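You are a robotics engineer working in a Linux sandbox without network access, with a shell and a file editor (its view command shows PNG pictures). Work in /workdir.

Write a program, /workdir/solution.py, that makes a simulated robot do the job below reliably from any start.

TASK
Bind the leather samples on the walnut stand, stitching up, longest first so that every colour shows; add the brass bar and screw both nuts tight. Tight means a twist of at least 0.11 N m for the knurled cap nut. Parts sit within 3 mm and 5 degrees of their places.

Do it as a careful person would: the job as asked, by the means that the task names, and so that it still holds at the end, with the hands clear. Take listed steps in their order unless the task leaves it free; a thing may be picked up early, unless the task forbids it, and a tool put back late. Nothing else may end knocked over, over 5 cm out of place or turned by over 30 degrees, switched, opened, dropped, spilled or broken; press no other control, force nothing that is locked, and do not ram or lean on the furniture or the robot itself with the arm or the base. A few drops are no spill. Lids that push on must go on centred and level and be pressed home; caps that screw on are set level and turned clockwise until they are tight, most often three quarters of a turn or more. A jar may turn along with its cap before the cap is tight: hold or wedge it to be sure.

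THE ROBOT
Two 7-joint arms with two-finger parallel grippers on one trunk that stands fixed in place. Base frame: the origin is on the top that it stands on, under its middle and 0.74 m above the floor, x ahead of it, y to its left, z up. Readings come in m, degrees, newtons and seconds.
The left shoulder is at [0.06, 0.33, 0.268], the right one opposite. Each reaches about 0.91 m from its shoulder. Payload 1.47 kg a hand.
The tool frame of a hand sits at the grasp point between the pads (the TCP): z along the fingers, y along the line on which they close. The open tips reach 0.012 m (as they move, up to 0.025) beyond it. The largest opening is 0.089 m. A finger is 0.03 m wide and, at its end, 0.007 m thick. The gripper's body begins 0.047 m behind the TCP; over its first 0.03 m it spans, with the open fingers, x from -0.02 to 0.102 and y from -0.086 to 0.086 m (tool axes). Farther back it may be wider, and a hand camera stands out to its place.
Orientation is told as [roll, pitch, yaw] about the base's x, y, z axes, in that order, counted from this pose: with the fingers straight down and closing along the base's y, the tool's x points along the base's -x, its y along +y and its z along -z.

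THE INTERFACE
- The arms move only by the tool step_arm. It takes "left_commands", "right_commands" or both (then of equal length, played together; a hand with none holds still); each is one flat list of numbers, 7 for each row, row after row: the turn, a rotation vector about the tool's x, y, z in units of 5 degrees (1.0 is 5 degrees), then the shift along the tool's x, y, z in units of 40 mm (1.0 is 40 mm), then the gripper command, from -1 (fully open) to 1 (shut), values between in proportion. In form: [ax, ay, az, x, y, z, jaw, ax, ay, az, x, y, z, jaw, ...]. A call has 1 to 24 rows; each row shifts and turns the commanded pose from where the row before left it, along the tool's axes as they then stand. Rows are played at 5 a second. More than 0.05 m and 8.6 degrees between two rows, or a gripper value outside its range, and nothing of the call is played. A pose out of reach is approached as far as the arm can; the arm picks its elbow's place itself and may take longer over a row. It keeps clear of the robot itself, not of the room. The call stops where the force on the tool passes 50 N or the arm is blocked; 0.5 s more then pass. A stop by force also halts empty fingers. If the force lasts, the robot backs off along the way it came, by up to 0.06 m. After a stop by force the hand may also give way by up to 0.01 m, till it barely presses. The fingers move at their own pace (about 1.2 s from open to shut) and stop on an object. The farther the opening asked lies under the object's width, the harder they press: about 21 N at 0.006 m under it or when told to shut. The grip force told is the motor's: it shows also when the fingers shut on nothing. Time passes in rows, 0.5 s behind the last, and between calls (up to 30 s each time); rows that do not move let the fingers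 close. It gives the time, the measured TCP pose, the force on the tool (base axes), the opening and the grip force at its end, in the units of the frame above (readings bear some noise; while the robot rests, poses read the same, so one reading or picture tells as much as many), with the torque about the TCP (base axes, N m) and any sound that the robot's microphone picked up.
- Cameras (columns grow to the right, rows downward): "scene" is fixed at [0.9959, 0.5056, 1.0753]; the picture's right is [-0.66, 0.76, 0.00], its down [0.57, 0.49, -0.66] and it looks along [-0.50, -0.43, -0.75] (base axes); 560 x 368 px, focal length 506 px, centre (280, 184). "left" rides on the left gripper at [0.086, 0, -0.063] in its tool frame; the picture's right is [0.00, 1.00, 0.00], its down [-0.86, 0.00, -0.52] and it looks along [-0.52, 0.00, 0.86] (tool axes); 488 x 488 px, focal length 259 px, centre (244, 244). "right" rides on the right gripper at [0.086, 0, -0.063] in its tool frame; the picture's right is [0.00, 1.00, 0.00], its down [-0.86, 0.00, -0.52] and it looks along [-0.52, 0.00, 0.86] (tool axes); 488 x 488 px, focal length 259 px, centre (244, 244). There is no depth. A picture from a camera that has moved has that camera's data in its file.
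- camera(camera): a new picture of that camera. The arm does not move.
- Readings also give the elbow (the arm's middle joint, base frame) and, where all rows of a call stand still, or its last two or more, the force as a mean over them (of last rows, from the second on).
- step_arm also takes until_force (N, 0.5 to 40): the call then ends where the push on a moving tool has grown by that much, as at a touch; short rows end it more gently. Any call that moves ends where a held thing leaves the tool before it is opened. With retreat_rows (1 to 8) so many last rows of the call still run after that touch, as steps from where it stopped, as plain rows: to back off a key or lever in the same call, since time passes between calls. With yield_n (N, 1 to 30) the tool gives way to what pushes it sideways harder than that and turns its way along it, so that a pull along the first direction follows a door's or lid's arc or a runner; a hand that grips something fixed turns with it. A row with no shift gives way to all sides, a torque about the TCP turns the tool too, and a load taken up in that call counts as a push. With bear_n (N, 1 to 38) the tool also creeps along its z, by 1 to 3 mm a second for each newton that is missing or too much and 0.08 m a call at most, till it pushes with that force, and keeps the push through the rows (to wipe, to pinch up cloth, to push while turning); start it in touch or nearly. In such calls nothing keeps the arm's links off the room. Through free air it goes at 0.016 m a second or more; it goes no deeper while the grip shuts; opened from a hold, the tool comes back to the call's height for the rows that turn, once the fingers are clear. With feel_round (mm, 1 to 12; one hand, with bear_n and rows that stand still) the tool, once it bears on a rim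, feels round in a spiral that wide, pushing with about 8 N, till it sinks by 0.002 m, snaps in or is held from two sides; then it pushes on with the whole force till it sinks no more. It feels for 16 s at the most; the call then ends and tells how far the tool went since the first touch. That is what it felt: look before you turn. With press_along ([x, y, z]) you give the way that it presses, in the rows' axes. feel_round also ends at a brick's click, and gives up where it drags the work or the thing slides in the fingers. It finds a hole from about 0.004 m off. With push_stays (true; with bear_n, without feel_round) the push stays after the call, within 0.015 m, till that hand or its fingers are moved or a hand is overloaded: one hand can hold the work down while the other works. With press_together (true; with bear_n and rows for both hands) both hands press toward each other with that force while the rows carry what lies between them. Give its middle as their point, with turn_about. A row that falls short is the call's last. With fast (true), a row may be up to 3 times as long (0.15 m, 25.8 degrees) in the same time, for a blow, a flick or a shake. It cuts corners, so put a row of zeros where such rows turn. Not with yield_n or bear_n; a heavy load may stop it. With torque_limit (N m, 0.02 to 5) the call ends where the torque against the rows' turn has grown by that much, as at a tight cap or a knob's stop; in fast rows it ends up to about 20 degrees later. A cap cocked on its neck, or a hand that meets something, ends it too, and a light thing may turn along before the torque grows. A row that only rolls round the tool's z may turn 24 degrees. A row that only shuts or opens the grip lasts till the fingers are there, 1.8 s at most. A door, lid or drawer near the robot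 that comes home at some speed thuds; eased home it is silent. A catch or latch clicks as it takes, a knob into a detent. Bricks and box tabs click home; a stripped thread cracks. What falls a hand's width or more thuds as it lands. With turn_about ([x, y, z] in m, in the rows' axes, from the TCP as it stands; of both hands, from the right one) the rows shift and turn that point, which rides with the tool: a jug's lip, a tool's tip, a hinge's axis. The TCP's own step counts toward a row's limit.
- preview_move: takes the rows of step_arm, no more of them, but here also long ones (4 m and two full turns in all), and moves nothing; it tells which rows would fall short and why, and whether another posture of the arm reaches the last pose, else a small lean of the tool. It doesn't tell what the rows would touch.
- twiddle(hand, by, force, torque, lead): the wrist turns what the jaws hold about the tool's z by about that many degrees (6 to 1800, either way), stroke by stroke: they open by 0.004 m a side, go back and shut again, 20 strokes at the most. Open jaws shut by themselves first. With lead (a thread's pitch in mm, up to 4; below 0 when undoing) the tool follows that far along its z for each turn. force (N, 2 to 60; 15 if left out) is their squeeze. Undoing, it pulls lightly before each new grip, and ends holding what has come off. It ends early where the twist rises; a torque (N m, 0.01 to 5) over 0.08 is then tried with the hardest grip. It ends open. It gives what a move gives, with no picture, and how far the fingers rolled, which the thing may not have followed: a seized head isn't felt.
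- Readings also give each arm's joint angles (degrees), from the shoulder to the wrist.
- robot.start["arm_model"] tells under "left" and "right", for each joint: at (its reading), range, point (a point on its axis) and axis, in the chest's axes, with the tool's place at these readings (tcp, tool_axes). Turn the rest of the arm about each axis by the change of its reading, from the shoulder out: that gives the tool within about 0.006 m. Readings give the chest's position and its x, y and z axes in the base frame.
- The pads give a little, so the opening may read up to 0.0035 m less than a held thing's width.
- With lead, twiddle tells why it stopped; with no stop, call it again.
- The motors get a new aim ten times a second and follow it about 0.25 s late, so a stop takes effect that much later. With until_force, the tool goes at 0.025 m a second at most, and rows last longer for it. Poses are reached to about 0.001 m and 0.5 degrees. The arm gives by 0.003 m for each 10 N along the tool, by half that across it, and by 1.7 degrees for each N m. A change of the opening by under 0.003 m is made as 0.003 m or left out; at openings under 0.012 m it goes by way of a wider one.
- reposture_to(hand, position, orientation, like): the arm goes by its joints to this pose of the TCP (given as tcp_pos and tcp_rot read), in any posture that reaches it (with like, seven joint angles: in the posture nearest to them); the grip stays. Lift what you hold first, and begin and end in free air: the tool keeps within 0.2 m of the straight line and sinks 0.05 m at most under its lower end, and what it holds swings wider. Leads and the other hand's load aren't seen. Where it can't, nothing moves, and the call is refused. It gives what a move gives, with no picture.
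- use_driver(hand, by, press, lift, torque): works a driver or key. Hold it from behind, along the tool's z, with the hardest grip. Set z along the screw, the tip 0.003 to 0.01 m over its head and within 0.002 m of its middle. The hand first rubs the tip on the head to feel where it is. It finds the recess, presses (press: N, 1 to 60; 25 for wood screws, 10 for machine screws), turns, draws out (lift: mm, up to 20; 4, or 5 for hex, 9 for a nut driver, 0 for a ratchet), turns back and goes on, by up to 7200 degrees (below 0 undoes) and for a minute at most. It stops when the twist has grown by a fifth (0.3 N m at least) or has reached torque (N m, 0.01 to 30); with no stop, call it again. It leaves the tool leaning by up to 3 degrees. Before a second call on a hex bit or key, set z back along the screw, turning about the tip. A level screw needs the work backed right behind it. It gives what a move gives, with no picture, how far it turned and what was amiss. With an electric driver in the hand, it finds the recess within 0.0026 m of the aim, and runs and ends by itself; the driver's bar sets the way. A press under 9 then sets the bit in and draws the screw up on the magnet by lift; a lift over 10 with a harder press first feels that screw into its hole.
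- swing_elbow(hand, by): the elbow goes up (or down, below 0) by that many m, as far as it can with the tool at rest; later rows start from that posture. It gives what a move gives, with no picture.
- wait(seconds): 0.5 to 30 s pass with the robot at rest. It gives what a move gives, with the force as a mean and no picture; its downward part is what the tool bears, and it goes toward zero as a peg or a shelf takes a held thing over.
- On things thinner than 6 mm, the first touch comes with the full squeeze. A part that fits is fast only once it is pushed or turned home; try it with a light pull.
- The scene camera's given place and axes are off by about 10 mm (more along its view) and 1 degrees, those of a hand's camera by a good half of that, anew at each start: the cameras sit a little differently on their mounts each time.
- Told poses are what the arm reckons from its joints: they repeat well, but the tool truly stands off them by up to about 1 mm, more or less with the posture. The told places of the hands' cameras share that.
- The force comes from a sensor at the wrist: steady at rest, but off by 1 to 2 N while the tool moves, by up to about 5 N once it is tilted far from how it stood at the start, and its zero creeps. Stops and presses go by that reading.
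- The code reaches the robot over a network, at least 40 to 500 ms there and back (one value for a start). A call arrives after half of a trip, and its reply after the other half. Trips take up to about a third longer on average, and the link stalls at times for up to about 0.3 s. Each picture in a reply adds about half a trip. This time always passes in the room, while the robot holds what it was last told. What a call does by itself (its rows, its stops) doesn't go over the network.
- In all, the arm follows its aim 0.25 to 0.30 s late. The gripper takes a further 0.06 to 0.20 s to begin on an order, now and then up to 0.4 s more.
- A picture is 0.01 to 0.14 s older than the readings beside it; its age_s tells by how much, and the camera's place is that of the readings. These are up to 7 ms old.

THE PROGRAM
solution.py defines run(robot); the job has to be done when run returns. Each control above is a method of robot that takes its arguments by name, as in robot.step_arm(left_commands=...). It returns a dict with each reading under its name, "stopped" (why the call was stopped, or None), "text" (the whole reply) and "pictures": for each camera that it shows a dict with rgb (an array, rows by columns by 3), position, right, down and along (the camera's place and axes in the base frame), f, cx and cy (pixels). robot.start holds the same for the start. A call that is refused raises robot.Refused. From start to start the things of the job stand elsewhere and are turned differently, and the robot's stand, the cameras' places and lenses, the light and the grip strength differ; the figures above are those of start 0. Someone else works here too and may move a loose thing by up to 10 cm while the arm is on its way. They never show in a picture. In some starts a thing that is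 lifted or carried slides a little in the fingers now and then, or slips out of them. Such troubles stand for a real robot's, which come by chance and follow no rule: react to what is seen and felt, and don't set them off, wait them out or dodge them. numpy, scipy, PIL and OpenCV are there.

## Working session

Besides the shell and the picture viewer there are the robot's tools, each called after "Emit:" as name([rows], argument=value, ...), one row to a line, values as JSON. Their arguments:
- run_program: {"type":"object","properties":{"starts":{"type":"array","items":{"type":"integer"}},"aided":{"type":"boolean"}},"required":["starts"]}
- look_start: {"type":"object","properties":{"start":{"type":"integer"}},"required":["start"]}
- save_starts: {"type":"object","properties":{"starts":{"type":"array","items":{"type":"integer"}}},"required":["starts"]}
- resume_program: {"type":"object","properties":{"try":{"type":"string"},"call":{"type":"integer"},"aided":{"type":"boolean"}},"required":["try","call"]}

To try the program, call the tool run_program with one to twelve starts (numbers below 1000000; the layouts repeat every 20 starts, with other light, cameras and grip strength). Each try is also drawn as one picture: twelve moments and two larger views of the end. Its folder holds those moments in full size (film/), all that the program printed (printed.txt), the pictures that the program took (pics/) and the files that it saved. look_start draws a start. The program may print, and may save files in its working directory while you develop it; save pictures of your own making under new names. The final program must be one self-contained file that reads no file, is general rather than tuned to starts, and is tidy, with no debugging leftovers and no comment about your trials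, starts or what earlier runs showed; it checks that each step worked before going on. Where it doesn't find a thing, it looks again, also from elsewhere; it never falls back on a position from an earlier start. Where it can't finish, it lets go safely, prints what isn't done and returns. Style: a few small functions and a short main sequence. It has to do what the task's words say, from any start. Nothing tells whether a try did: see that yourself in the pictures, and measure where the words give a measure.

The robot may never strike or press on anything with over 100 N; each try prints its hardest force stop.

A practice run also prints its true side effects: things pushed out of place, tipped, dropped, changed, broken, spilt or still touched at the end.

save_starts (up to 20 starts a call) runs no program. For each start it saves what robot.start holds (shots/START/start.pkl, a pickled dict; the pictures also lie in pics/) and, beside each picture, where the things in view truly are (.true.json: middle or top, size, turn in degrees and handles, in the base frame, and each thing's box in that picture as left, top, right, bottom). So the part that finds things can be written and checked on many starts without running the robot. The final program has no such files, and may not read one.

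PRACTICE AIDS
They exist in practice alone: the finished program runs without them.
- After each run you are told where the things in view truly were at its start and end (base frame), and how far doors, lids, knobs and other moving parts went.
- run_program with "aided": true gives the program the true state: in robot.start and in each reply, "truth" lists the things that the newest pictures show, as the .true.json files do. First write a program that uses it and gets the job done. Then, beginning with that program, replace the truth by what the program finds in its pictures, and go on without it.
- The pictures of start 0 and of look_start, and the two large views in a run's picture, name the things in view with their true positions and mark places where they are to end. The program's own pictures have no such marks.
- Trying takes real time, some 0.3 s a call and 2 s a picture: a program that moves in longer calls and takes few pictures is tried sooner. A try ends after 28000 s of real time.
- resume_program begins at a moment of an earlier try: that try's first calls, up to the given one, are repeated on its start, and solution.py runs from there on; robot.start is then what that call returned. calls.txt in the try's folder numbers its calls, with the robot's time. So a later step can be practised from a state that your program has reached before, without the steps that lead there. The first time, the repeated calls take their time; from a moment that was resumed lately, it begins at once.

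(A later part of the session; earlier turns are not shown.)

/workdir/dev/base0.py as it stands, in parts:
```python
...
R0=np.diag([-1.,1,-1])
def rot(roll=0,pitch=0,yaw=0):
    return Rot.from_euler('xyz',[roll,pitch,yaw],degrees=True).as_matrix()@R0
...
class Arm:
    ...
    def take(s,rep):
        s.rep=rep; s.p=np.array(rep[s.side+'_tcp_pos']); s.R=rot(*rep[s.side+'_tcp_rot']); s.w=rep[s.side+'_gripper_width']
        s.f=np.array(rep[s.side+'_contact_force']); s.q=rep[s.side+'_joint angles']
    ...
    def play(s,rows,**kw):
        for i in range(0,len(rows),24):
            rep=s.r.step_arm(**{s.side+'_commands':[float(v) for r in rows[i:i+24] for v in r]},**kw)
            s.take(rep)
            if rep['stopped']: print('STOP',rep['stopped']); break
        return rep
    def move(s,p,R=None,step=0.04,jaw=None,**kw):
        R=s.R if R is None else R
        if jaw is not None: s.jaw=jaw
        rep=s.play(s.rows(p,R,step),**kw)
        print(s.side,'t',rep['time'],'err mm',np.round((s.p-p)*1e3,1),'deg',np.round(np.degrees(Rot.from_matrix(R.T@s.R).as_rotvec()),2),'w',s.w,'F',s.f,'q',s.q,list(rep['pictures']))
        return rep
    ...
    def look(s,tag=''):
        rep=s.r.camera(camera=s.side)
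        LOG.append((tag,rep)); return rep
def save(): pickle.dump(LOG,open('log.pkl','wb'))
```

View /workdir/m.png

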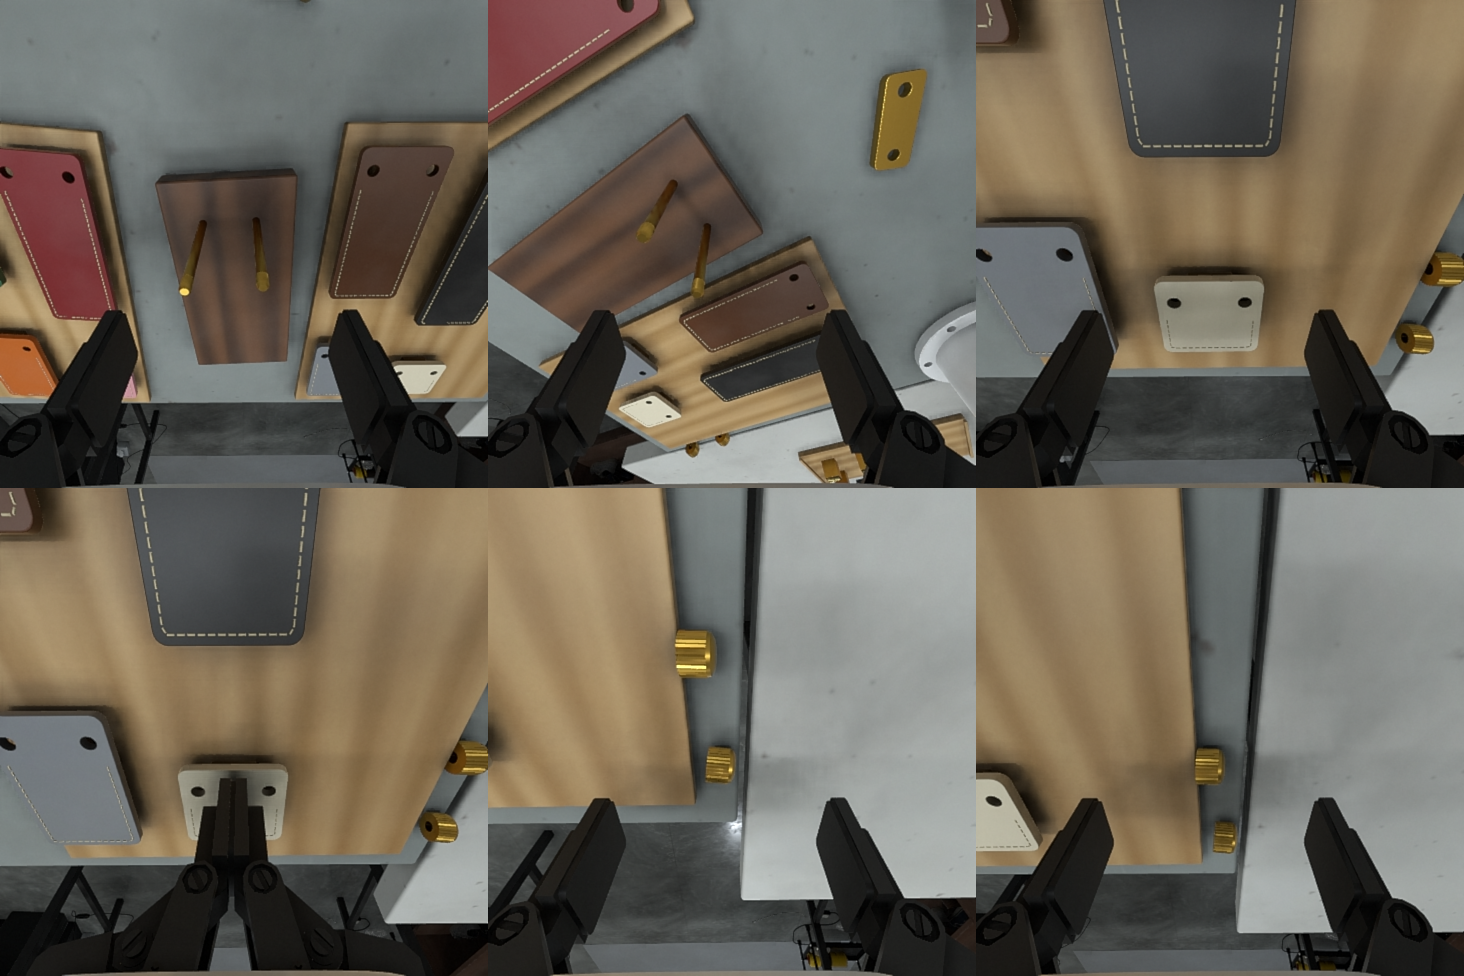

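```bash
cd /workdir; python3 - <<'E'
import pickle,cv2,numpy as np
L=pickle.load(open('runs/003_start0/log.pkl','rb'))
L2=pickle.load(open('runs/003_start2/log.pkl','rb'))
ims=[r['pictures']['left']['rgb'] for t,r in L]
im2=[r['pictures']['left']['rgb'] for t,r in L2]
def z(im,cx,cy,h=60,s=4): 
    cx=min(max(cx,h),488-h); cy=min(max(cy,h),488-h)
    return cv2.resize(im[cy-h:cy+h,cx-h:cx+h],(480,480),interpolation=cv2.INTER_CUBIC)
W=np.vstack([np.hstack([z(ims[1],225,255),z(ims[2],185,240,70),z(ims[5],460,300,60)]),np.hstack([z(ims[12],205,165,40),z(ims[2],410,120,60),cv2.resize(im2[13],(480,480))])])
cv2.imwrite('m.png',W[...,::-1])
E
```

```text
(no output)
```

View /workdir/m.png

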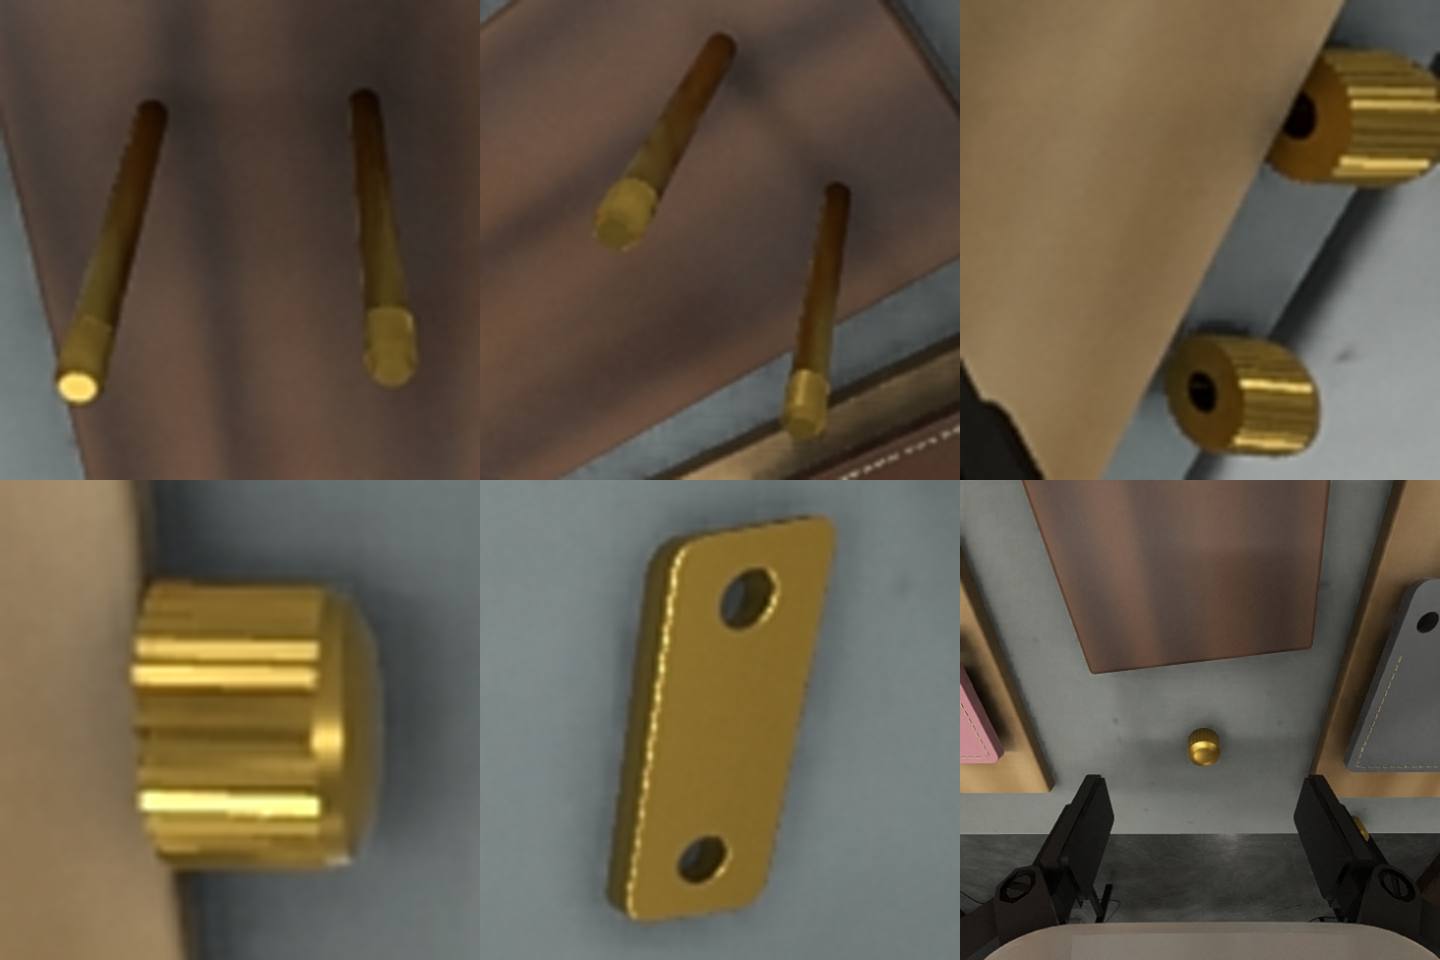

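View /workdir/runs/003_start2/film.png

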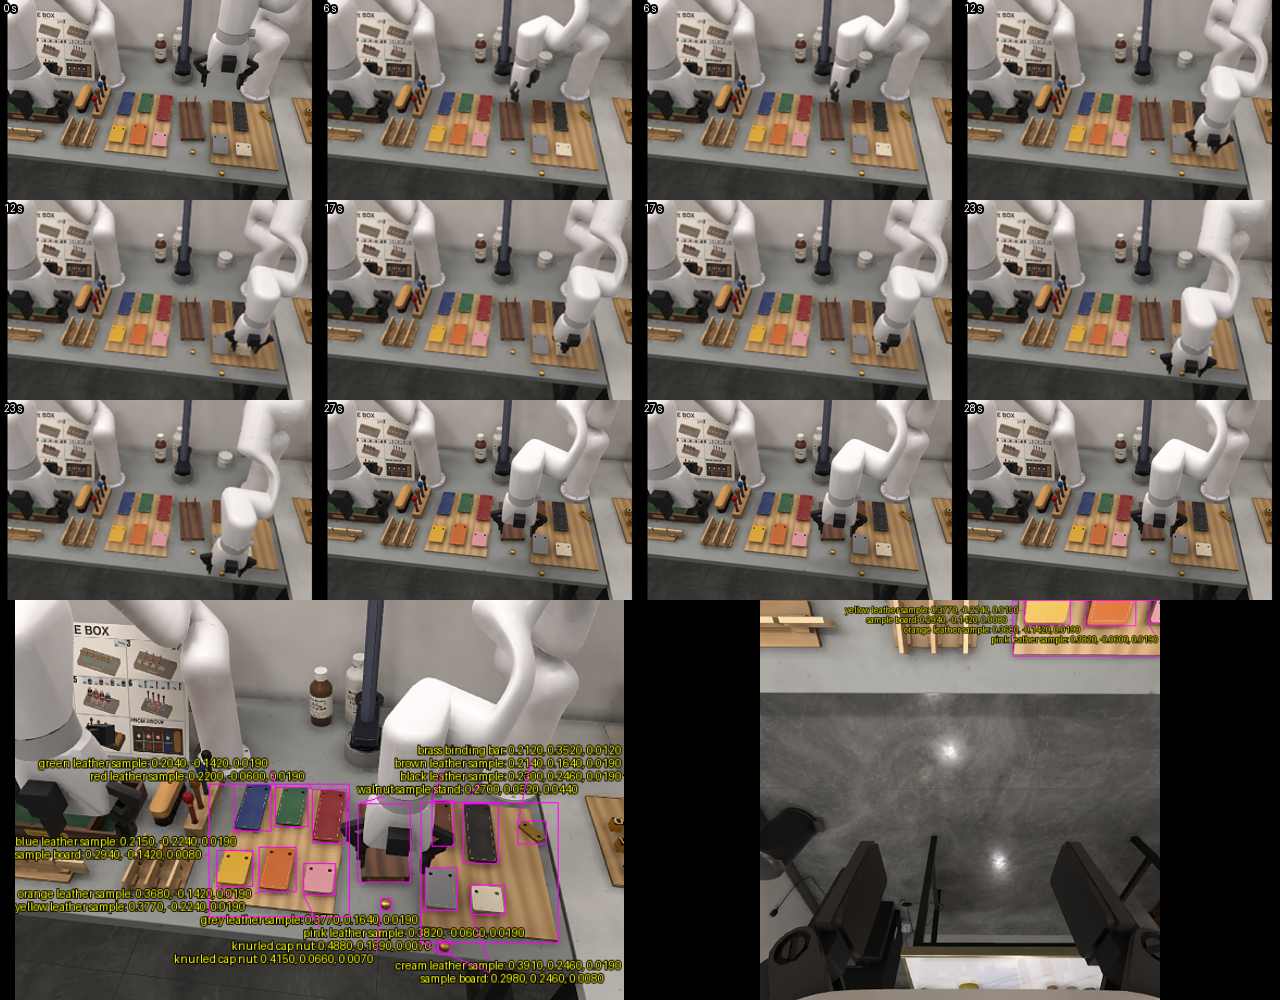

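```bash
cd /workdir; cat dev/base0.py > solution.py; cat >> solution.py <<'E'
def run(robot):
    T={}
    for t in robot.start['truth']: T.setdefault(t['name'],[]).append(t)
    L=Arm(robot,'left'); R=Arm(robot,'right')
    st=np.array(T['walnut sample stand'][0]['centre'])
    L.move([0.3,0.1,0.15],rot())
    def raw(rows,tag):
        p=L.p.copy(); R_=L.R.copy(); rep=L.play(rows)
        print(tag,'t',rep['time'],'d',np.round((L.p-p)*1e3,1),'abs',np.round((L.p-[.3,.1,.15])*1e3,1),rep['left_tcp_rot'])
    for k in range(3): raw([[0]*6+[-1]],'zero')
    for d in (0.2,0.2,0.2,0.5,0.5,-0.5,-0.5,1,1,-1,-1,3,-3,10,-10,-0.6):
        raw([[0,0,0,0,d/40,0,-1]],'y %.1f'%d)
    for d in (0.3,0.3,-0.6,10,-10):
        raw([[0,0,0,0,d/40,0,-1]]+[[0]*6+[-1]]*3,'y+rest %.1f'%d)
    for d in (0.3,0.3,-0.6,1,-1):
        raw([[0,0,d/5,0,0,0,-1]],'rz %.1f'%d)
    for k in range(3):
        raw([[0,0,0,0,1,0,-1]]*3+[[0,0,0,0,-1,0,-1]]*3,'out and back')
    rep=robot.wait(seconds=2); L.take(rep); print(np.round((L.p-[.3,.1,.15])*1e3,1))
    c=np.array(T['pink leather sample'][0]['centre'])
    for A,c in ((L,np.array([0.31,0.2,0])),(R,np.array([0.30,-0.14,0]))):
        for yaw,pitch,d,z in ((0,0,0,0.2),(0,0,0.05,0.08),(0,0,-0.04,0.08),(45,0,0.03,0.13),(90,0,0.03,0.13),(130,0,0.03,0.13),(60,15,0.0,0.15),(0,20,0.0,0.15),(-20,0,0.0,0.15)):
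            if A is R and yaw>90: yaw=-20
            Rr=rot(0,pitch,yaw)
            p=c+np.array([np.cos(np.radians(yaw))*d,np.sin(np.radians(yaw))*d,z])
            A.move([A.p[0],A.p[1],max(A.p[2],z)]); A.move([p[0],p[1],max(A.p[2],z)],Rr); A.move(p,Rr); A.look('cal')
        if A is L:
            L.move([L.p[0],L.p[1],0.15])
            for yaw,pitch,z in ((0,0,0.12),(0,-25,0.12),(45,-25,0.12),(90,-25,0.12),(90,0,0.12),(135,-20,0.12)):
                L.move([st[0]-0.06,st[1],z],rot(0,pitch,yaw)); L.look('post')
            L.move([0.35,0.3,0.25],rot())
    save()
E
```

```text
(no output)
```

Emit:
run_program(starts=[1], aided=true)

```text
start 1: the program ran to its end; ended at 118 s after 120 calls; force stops 0; side effects: none; picture: runs/004_start1/film.png
truly, at the start (base frame, m): walnut sample stand middle [0.311, 0.062, 0.044], turned 91.0 degrees; black leather sample middle [0.228, 0.245, 0.019], turned 90.0 degrees; red leather sample middle [0.237, -0.068, 0.019], turned 93.0 degrees; blue leather sample middle [0.24, -0.233, 0.019], turned 93.0 degrees; brown leather sample middle [0.211, 0.163, 0.019], turned 90.0 degrees; green leather sample middle [0.225, -0.151, 0.019], turned 93.0 degrees; orange leather sample middle [0.389, -0.143, 0.019], turned 93.0 degrees; grey leather sample middle [0.375, 0.163, 0.019], turned 90.0 degrees; yellow leather sample middle [0.402, -0.224, 0.019], turned 93.0 degrees; pink leather sample middle [0.398, -0.06, 0.019], turned 93.0 degrees; cream leather sample middle [0.388, 0.245, 0.019], turned 90.0 degrees; brass binding bar middle [0.295, 0.328, 0.012], turned -155.0 degrees; knurled cap nut middle [0.115, 0.224, 0.007], turned 176.0 degrees; knurled cap nut middle [0.162, 0.309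, 0.015], turned -49.0 degrees; short divider middle [0.391, -0.328, 0.025], turned -180.0 degrees; short divider middle [0.391, -0.37, 0.025], turned -180.0 degrees
truly, at the end (base frame, m): walnut sample stand middle [0.311, 0.062, 0.044], turned 91.0 degrees; black leather sample middle [0.228, 0.245, 0.019], turned 90.0 degrees; red leather sample middle [0.237, -0.068, 0.019], turned 93.0 degrees; blue leather sample middle [0.24, -0.233, 0.019], turned 93.0 degrees; brown leather sample middle [0.211, 0.163, 0.019], turned 90.0 degrees; green leather sample middle [0.225, -0.151, 0.019], turned 93.0 degrees; orange leather sample middle [0.389, -0.143, 0.019], turned 93.0 degrees; grey leather sample middle [0.375, 0.163, 0.019], turned 90.0 degrees; yellow leather sample middle [0.402, -0.224, 0.019], turned 93.0 degrees; pink leather sample middle [0.398, -0.06, 0.019], turned 93.0 degrees; cream leather sample middle [0.388, 0.245, 0.019], turned 90.0 degrees; brass binding bar middle [0.295, 0.328, 0.012], turned -155.0 degrees; knurled cap nut middle [0.115, 0.224, 0.007], turned 176.0 degrees; knurled cap nut middle [0.162, 0.309, 0.015], turned -49.0 degrees; sample board middle [0.315, -0.147, 0.008], turned 93.0 degrees; red dauber middle [0.281, -0.33, 0.058], turned 90.0 degrees
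 mm [ 0.4 -0.1  0.1] deg [-0.1 -0.   0. ] w 0.0888 F [ 0.  -0.2  0.4] q [84.6, -40.9, -43.0, 161.1, -32.5, 55.9, -110.8] []
right t 96.4 err mm [-0.1  0.3 -0.5] deg [ 0.   0.4 -0.1] w 0.0888 F [-0.6  0.1  0.5] q [101.9, -35.2, -62.2, 149.6, -38.1, 55.7, -156.2] []
right t 97.2 err mm [-0.4  0.6  0.7] deg [-0.2 -0.3 -0. ] w 0.0888 F [-0.2 -0.3  0.3] q [101.2, -35.8, -61.7, 150.1, -38.6, 55.3, -156.0] []
right t 98.1 err mm [ 0.2 -0.1  0. ] deg [0. 0. 0.] w 0.0888 F [-0.1 -0.3  0.4] q [101.2, -35.8, -61.7, 150.0, -38.6, 55.3, -156.0] []
right t 100.1 err mm [ 0.4 -0.3 -0.7] deg [ 0.   0.  -0.2] w 0.0888 F [-0.1 -0.4  0.7] q [125.1, -78.0, -70.3, 147.5, -67.1, 90.2, -175.5] []
right t 100.9 err mm [ 0.4 -0.3  0.3] deg [ 0.2  0.2 -0.1] w 0.0888 F [-0.2 -0.4  0.9] q [125.2, -77.8, -70.2, 147.4, -67.0, 90.2, -175.3] []
right t 101.7 err mm [0. 0. 0.] deg [-0.1 -0.  -0. ] w 0.0888 F [-0.2 -0.4  0.9] q [125.2, -77.8, -70.2, 147.4, -67.0, 90.2, -175.3] []
right t 105.3 err mm [-0.5  0.7  0.2] deg [0.1 0.1 0.2] w 0.0888 F [0.  0.1 0.3] q [110.1, -63.5, -69.6, 149.1, -59.2, 77.2, -79.2] []
right t 106.1 err mm [-0.3 -0.3 -0.5] deg [0.1 0.1 0.1] w 0.0888 F [ 0.2 -0.1  0.6] q [109.9, -63.6, -69.7, 149.2, -59.4, 77.1, -79.5] []
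right t 107.0 err mm [ 0.3 -0.1  0.3] deg [-0.1 -0.  -0. ] w 0.0888 F [0.1 0.  0.4] q [109.3, -63.5, -66.1, 147.7, -56.2, 79.4, -80.4] []
right t 109.8 err mm [-0.2  0.1 -0.3] deg [ 0.33 -0.1  -0.1 ] w 0.0888 F [-0.2  0.   0.3] q [130.1, -69.7, -70.4, 138.1, -54.8, 100.1, -148.6] []
right t 110.5 err mm [-0.1  0.2 -0.2] deg [-0.13  0.3   0.1 ] w 0.0888 F [ 0.1 -0.4 -0.2] q [130.3, -69.6, -70.8, 137.7, -54.4, 100.2, -148.5] []
right t 111.4 err mm [-0.1  0.  -0.1] deg [0. 0. 0.] w 0.0888 F [ 0.1 -0.3  0. ] q [130.3, -69.6, -70.8, 137.7, -54.4, 100.2, -148.5] []
right t 113.8 err mm [-0.2 -0.5  0.5] deg [-0.43 -0.1  -0.19] w 0.0888 F [0.  0.3 0.4] q [118.1, -66.8, -73.9, 138.5, -43.4, 86.7, -103.7] []
right t 114.6 err mm [ 0.3 -0.2 -0.4] deg [ 0.23  0.2  -0.09] w 0.0888 F [-0.2  0.   0.3] q [118.9, -66.3, -74.5, 137.9, -43.2, 87.0, -103.7] []
right t 115.5 err mm [0.5 0.2 0.5] deg [0. 0. 0.] w 0.0888 F [0.1 0.2 0.6] q [118.8, -66.3, -74.3, 137.9, -43.1, 87.1, -103.8] []
right t 116.9 err mm [-0.8 -0.5  0. ] deg [-0.2 -0.   0.2] w 0.0888 F [-0.1 -0.4  0.3] q [107.8, -60.9, -62.5, 151.4, -52.9, 76.3, -77.8] []
right t 117.7 err mm [-0.3  0.7  0.4] deg [ 0.2 -0.3 -0.4] w 0.0888 F [-0.3 -0.1  0.6] q [108.4, -60.4, -62.6, 151.1, -52.9, 76.4, -78.1] []
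```

```bash
cd /workdir; head -36 runs/004_start1/printed.txt | cut -c1-110; grep -c STOP runs/004_start1/printed.txt; python3 - <<'E'
import pickle,cv2,numpy as np
L=pickle.load(open('runs/004_start1/log.pkl','rb'))
ims=[list(r['pictures'].values())[0]['rgb'] for t,r in L]
print([t for t,r in L])
sel=[0,2,4,10,12,17]
W=np.vstack([np.hstack([ims[i] for i in sel[:3]]),np.hstack([ims[i] for i in sel[3:]])])
cv2.imwrite('m.png',W[...,::-1])
E
```

```text
left t 1.6 err mm [0.1 0.  0.7] deg [ 0.  -0.1  0.1] w 0.0888 F [ 0.2 -0.1 -0.1] q [53.6, -21.1, -9.7, 151.2, 
zero t 2.4 d [-0.1  0.3 -0.2] abs [0.  0.3 0.5] [-0.1, -0.1, -0.1]
zero t 3.2 d [ 0.1 -0.1  0.1] abs [0.1 0.2 0.6] [-0.1, -0.1, -0.1]
zero t 4.0 d [-0.1  0.1  0. ] abs [0.  0.3 0.6] [-0.1, -0.1, -0.1]
y 0.2 t 4.8 d [0. 0. 0.] abs [0.  0.3 0.6] [-0.1, -0.1, -0.1]
y 0.2 t 5.5 d [ 0.  -0.1  0. ] abs [0.  0.2 0.6] [-0.1, -0.1, -0.1]
y 0.2 t 6.3 d [0. 0. 0.] abs [0.  0.2 0.6] [-0.1, -0.1, -0.1]
y 0.5 t 7.1 d [0. 0. 0.] abs [0.  0.2 0.6] [-0.1, -0.1, -0.1]
y 0.5 t 7.9 d [-0.3  1.2 -0.3] abs [-0.3  1.4  0.3] [-0.1, -0.1, -0.1]
y -0.5 t 8.7 d [-0.1 -0.1  0. ] abs [-0.4  1.3  0.3] [-0.1, -0.1, -0.1]
y -0.5 t 9.5 d [ 0.3 -0.9  0.1] abs [-0.1  0.4  0.4] [-0.1, -0.1, -0.1]
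y 1.0 t 10.4 d [-0.3  1.1 -0.2] abs [-0.4  1.5  0.2] [-0.1, -0.1, -0.1]
y 1.0 t 11.2 d [0.6 1.3 0.1] abs [0.2 2.8 0.3] [-0.1, -0.1, -0.1]
y -1.0 t 12.0 d [ 0.3 -1.2  0. ] abs [0.5 1.6 0.3] [0.0, -0.1, -0.1]
y -1.0 t 12.8 d [-0.6 -1.3 -0.2] abs [-0.1  0.3  0.1] [0.0, -0.1, -0.1]
y 3.0 t 13.6 d [0.1 3.3 0.2] abs [0.  3.6 0.3] [-0.1, -0.1, -0.1]
y -3.0 t 14.4 d [-0.2 -3.1  0.1] abs [-0.2  0.5  0.4] [0.0, -0.1, -0.1]
y 10.0 t 15.2 d [ 0.1 10.1 -0.4] abs [-0.1 10.6  0. ] [-0.1, -0.1, -0.1]
y -10.0 t 16.0 d [  0.  -10.4   0. ] abs [-0.1  0.2  0. ] [0.0, -0.1, -0.1]
y -0.6 t 16.8 d [0.  0.2 0. ] abs [-0.1  0.4  0. ] [-0.1, -0.1, -0.1]
y+rest 0.3 t 18.1 d [0. 0. 0.] abs [-0.1  0.4  0. ] [-0.1, -0.1, -0.1]
y+rest 0.3 t 19.5 d [0. 0. 0.] abs [-0.1  0.4  0. ] [-0.1, -0.1, -0.1]
y+rest -0.6 t 20.9 d [0. 0. 0.] abs [-0.1  0.4  0. ] [-0.1, -0.1, -0.1]
y+rest 10.0 t 22.3 d [0.1 9.4 0.1] abs [0.  9.8 0.1] [0.0, -0.1, -0.1]
y+rest -10.0 t 23.7 d [ 0.  -9.5 -0.1] abs [0.  0.3 0. ] [-0.1, -0.1, -0.1]
rz 0.3 t 24.5 d [0. 0. 0.] abs [0.  0.3 0. ] [-0.1, -0.1, -0.1]
rz 0.3 t 25.3 d [0. 0. 0.] abs [0.  0.3 0. ] [-0.1, -0.1, -0.6]
rz -0.6 t 26.1 d [0. 0. 0.] abs [0.  0.3 0. ] [-0.1, -0.1, -0.1]
rz 1.0 t 26.9 d [ 0.   0.  -0.1] abs [ 0.   0.3 -0.1] [0.0, -0.1, -1.1]
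rz -1.0 t 27.6 d [0. 0. 0.] abs [ 0.   0.3 -0.1] [-0.1, -0.1, -0.1]
out and back t 29.4 d [-0.3 -0.4 -0.3] abs [-0.3 -0.1 -0.4] [0.2, 0.0, -0.1]
out and back t 31.2 d [0.2 0.1 0.7] abs [-0.1  0.   0.3] [0.2, 0.0, -0.1]
out and back t 33.0 d [-0.4 -0.3 -0.3] abs [-0.5 -0.3  0. ] [0.2, -0.1, -0.1]
[-0.5 -0.1  0.1]
left t 36.5 err mm [0.4 0.3 0.1] deg [-0.  -0.1  0. ] w 0.0888 F [-0.4  0.4 -0.4] q [53.6, -25.8, -9.1, 146.2,
left t 37.9 err mm [-0.4  0.4  0.1] deg [-0.   0.1  0.1] w 0.0888 F [-0.5 -0.3 -0.2] q [45.9, -38.7, -16.8, 15
0
['cal', 'cal', 'cal', 'cal', 'cal', 'cal', 'cal', 'cal', 'cal', 'post', 'post', 'post', 'post', 'post', 'post', 'cal', 'cal', 'cal', 'cal', 'cal', 'cal', 'cal', 'cal', 'cal']
```

View /workdir/m.png

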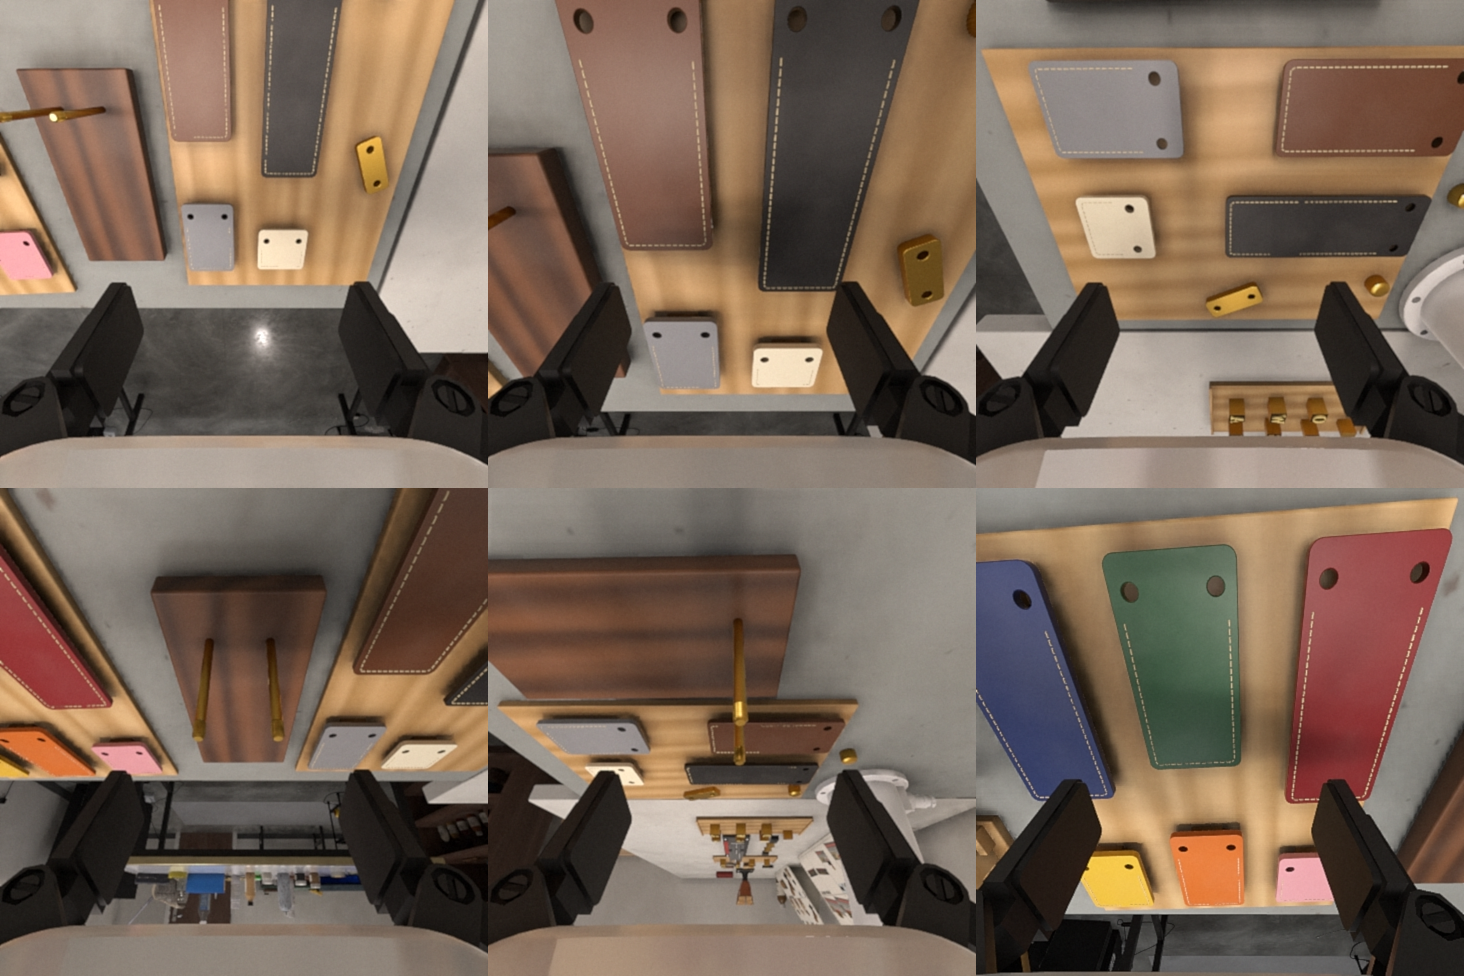

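```bash
cd /workdir; python3 - <<'E'
import pickle,cv2,numpy as np
L=pickle.load(open('runs/004_start1/log.pkl','rb'))
ims=[list(r['pictures'].values())[0]['rgb'] for t,r in L]
def z(im,cx,cy,h=60,s=4): 
    cx=min(max(cx,h),488-h); cy=min(max(cy,h),488-h)
    return cv2.resize(im[cy-h:cy+h,cx-h:cx+h],(480,480),interpolation=cv2.INTER_CUBIC)
W=np.vstack([np.hstack([z(ims[2],330,40,50),z(ims[2],260,350,80),z(ims[17],170,100,60)]),np.hstack([z(ims[10],240,205,70),z(ims[4],430,215,50),z(ims[12],250,215,70)])])
cv2.imwrite('m.png',W[...,::-1])
E
```

```text
(no output)
```

View /workdir/m.png

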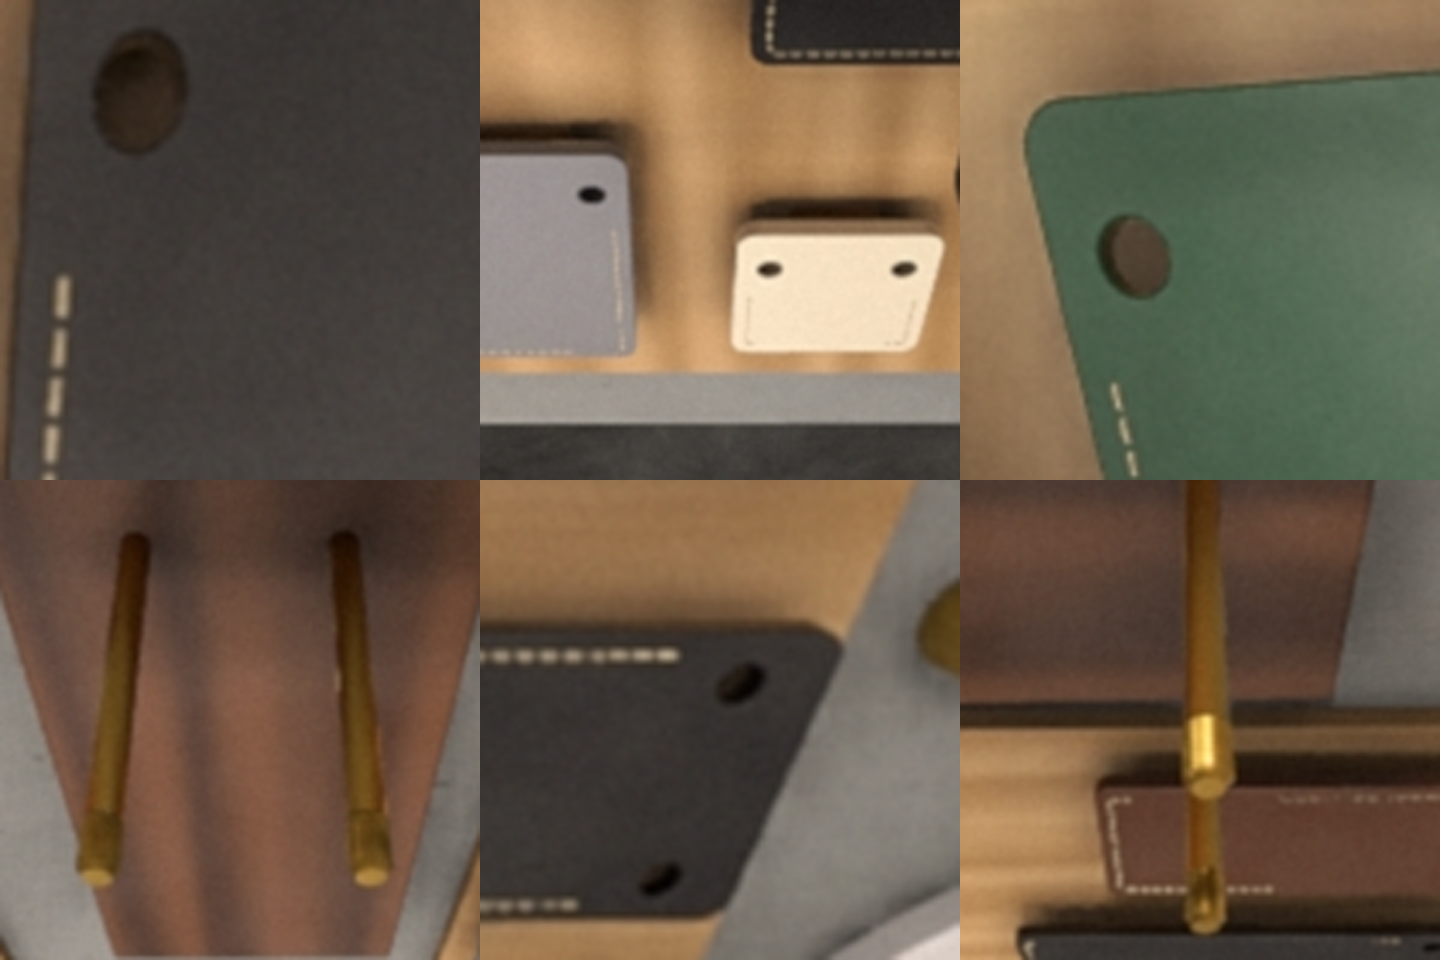

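```bash
cd /workdir; cat > dev/v0.py <<'E'
import numpy as np, cv2, pickle
from scipy.spatial.transform import Rotation as Rot
from scipy.optimize import least_squares
class View:
    def __init__(s,pic):
        s.rgb=pic['rgb']; s.img=cv2.GaussianBlur(pic['rgb'].astype(np.float32),(0,0),0.6)
        s.R0=Rot.from_matrix(np.column_stack([pic['right'],pic['down'],pic['along']])).as_matrix(); s.p0=np.array(pic['position']); s.f=pic['f']; s.c=np.array([pic['cx'],pic['cy']])-0.5
    def pose(s,m): return s.R0@Rot.from_rotvec(m[:3]).as_matrix(), s.p0+s.R0@m[3:6]
    def proj(s,P,m):
        R,p=s.pose(m); X=(P-p)@R; x=X[...,:2]/np.maximum(X[...,2:],1e-3)
        if len(m)>6: x=x*(1+m[6])*(1+m[7]*(x**2).sum(-1,keepdims=True))
        return s.c+s.f*x
    def ray(s,uv,m):
        R,p=s.pose(m); x=(np.array(uv,float)-s.c)/s.f
        if len(m)>6:
            x0=x/(1+m[6]); x=x0
            for i in range(5): x=x0/(1+m[7]*(x**2).sum())
        return p,R@np.r_[x,1]
def edges(v,uv,n,reach):
    s=np.arange(-reach-1,reach+1.01,0.5)
    pts=(uv[:,None]+n[:,None]*s[None,:,None]).astype(np.float32)
    prof=cv2.remap(v.img,pts[...,0],pts[...,1],cv2.INTER_CUBIC)
    g=np.linalg.norm(prof[:,2:]-prof[:,:-2],axis=2); s=s[1:-1]
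    k=np.argmax(g[:,1:-1],1)+1; i=np.arange(len(k))
    a,b,c=g[i,k-1],g[i,k],g[i,k+1]
    off=s[k]+0.25*(a-c)/np.minimum(a-2*b+c,-1e-6)
    ok=(b>=a)&(b>=c)&(b>6)
    return uv+n*off[:,None],ok,b
def free(uv): return (uv[:,0]>8)&(uv[:,0]<480)&(uv[:,1]>8)&(uv[:,1]<420)&((uv[:,1]<265)|(abs(uv[:,0]-244)<75))
E
cat > dev/geo.py <<'E'
import sys; sys.path.insert(0,'dev')
from v0 import *
L=pickle.load(open('runs/004_start1/log.pkl','rb'))
for side in ('left','right'):
    reps=[r for t,r in L if side in r['pictures'] and t=='cal']
    V=[View(r['pictures'][side]) for r in reps]
    S={}
    for r in reps:
        for t in r['truth']:
            if 'leather' in t['name'] and (t['centre'][1]>0)==(side=='left'): S[t['name']]=t
    S=list(S.values()); n=len(S)
    # params: m(8), geo(w/2, hole half spacing, hole inset, hole r, z), per sample x,y,yaw,L
    x=np.r_[np.zeros(8),0.027,0.017,0.014,0.0035,0.021,np.ravel([[*t['centre'][:2],np.radians(t['yaw']-90),t['size'][1]] for t in S])]
    x0=x.copy()
    def model(x,j):
        w,hs,hi,hr,z=x[8:13]; cx,cy,a,Ln=x[13+4*j:17+4*j]
        th=np.linspace(0,2*np.pi,12,endpoint=False); P=[];N=[];K=[]
        for sg in(-1,1):
            P+=list(np.c_[-Ln/2+hi+hr*np.cos(th),sg*hs+hr*np.sin(th)]);N+=list(-np.c_[np.cos(th),np.sin(th)]);K+=[0]*12
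            for u in np.linspace(-Ln/2+.008,Ln/2-.008,10): P.append([u,sg*w]);N.append([0,sg]);K.append(1)
            for u in np.linspace(-.019,.019,7): P.append([sg*Ln/2,u]);N.append([sg,0]);K.append(1)
        R=np.array([[np.cos(a),-np.sin(a)],[np.sin(a),np.cos(a)]])
        P=np.c_[np.array(P)@R.T+[cx,cy],np.full(len(P),z)];N=np.c_[np.array(N)@R.T,np.zeros(len(N))]
        return P,N,np.array(K)
    # coarse: hole centroids
    obs=[]
    for i,v in enumerate(V):
        g=cv2.GaussianBlur(v.img.max(2),(0,0),1.5); bh=cv2.morphologyEx(g,cv2.MORPH_BLACKHAT,cv2.getStructuringElement(cv2.MORPH_ELLIPSE,(25,25)))
        for j,t in enumerate(S):
            if t['name'][:3] in('bla','blu','bro'): continue
            P,N,K=model(x,j)
            for h in (P[:12].mean(0),P[29:41].mean(0)):
                uv=v.proj(h[None],x[:8])
                if not free(uv)[0]: continue
                u,w=uv[0].astype(int); r=int(v.f*0.011/np.linalg.norm(h-v.p0))+2
                sub=bh[max(w-r,0):w+r,max(u-r,0):u+r]; k=np.unravel_index(sub.argmax(),sub.shape)
                obs.append((i,h,np.array([k[1]+max(u-r,0),k[0]+max(w-r,0)])))
    r=least_squares(lambda m:np.concatenate([V[i].proj(h,m)-uv for i,h,uv in obs]),np.zeros(6),loss='cauchy',f_scale=2,x_scale=0.01)
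    x[:6]=r.x; print(side,'coarse',np.round(np.degrees(r.x[:3]),2),np.round(r.x[3:]*1e3,1),np.median(abs(r.fun)))
    for freeintr in (0,1):
      for reach in (4,3,2,1.5):
        obs=[]
        for j in range(n):
            P,N,K=model(x,j)
            for i,v in enumerate(V):
                uv=v.proj(P,x[:8]); T=np.cross(N,[0,0,1]); t=v.proj(P+T*1e-4,x[:8])-uv; t/=np.linalg.norm(t,axis=1,keepdims=True)+1e-12; nn=t[:,::-1]*[1,-1]
                m=free(uv)&((K==0)|(((v.pose(x[:8])[1]-P)*N).sum(1)<0))
                if m.sum()<3: continue
                e,ok,b=edges(v,uv[m],nn[m],reach); idx=np.where(m)[0][ok]
                obs.append((j,i,idx,e[ok],nn[m][ok]))
        def res(y):
            M=[model(y,j)[0] for j in range(n)]
            return np.concatenate([((V[i].proj(M[j][idx],y[:8])-e)*nn).sum(1) for j,i,idx,e,nn in obs]+[y[6:8]*(1e5 if not freeintr else 0)])
        r=least_squares(res,x,loss='cauchy',f_scale=0.4,x_scale=0.001,max_nfev=15); x=r.x
      print(' m',np.round(np.degrees(x[:3]),2),np.round(x[3:6]*1e3,2),x[6:8].round(4),'geo',np.round(x[8:13]*1e3,2),'med',np.median(abs(r.fun)),len(r.fun))
      for j,t in enumerate(S): 
        d=x[13+4*j:17+4*j]-x0[13+4*j:17+4*j]; print('   ',t['name'][:6],np.round(d*[1e3,1e3,57.3,1e3],2))
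      k=0;pv={}
      for j,i,idx,e,nn in obs: pv.setdefault(i,[]).extend(r.fun[k:k+len(idx)]); k+=len(idx)
      print('  per view',[round(float(np.median(np.abs(pv[i]))),2) for i in sorted(pv)])
    np.save(f'dev/m_{side}.npy',x[:8])
E
time python3 dev/geo.py
```

```text
left coarse [ 0.11 -0.28  0.46] [ 2.1  8.9 -1.8] 0.8417653965893948
 m [-0.06 -0.21  0.32] [ 2.22  8.44 -4.03] [-0.  0.] geo [27.   18.   13.72  3.31 21.52] med 0.21322949076822528 1218
    black  [ 0.06  0.91 -0.18 -0.61]
    brown  [ 0.64  1.14 -0.06  0.07]
    grey l [-0.04  0.91 -0.08 -0.25]
    cream  [ 0.67  0.83 -0.09 -0.22]
  per view [0.34, 0.67, 0.22, 0.13, 0.15, 0.3, 0.13, 0.16, 0.38]
 m [-0.03 -0.23  0.35] [ 2.25  8.68 -3.49] [-0.0052  0.0003] geo [27.01 18.   13.79  3.3  21.8 ] med 0.20494689785052542 1206
    black  [ 0.01  0.95 -0.2  -0.45]
    brown  [ 0.55  1.14 -0.09  0.12]
    grey l [-0.02  0.79 -0.1  -0.13]
    cream  [ 0.76  0.8  -0.1  -0.13]
  per view [0.31, 0.78, 0.18, 0.12, 0.17, 0.3, 0.14, 0.16, 0.35]
right coarse [ 0.34 -0.42  0.15] [6.7 5.4 5.8] 0.9834086470773684
 m [ 0.47 -0.53 -0.09] [7.14 5.45 3.92] [-0.  0.] geo [27.31 18.21 14.08  3.52 19.23] med 0.2495156770401903 1664
    red le [-0.52 -0.09  0.07  1.4 ]
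    blue l [ 0.05 -1.04  0.22  1.36]
    green  [-0.53 -0.8   0.11  1.22]
    orange [1.61 0.33 0.15 0.93]
    yellow [ 2.65 -1.3   0.09  0.9 ]
    pink l [1.86 0.95 0.17 0.9 ]
  per view [0.31, 0.48, 0.41, 0.24, 0.17, 0.14, 0.2, 0.18, 0.34]
 m [ 0.49 -0.52 -0.06] [7.08 5.69 4.85] [-0.0081  0.001 ] geo [27.3  18.24 13.98  3.52 19.76] med 0.205560583528122 1660
    red le [-0.41 -0.08  0.05  1.2 ]
    blue l [ 0.05 -1.01  0.1   1.2 ]
    green  [-0.51 -0.75  0.1   1.05]
    orange [1.78 0.26 0.1  1.06]
    yellow [ 2.68 -1.32  0.06  1.  ]
    pink l [2.04 1.07 0.23 0.84]
  per view [0.28, 0.68, 0.32, 0.18, 0.14, 0.15, 0.15, 0.17, 0.31]
real	0m8.259s
user	0m14.978s
sys	0m0.144s
```

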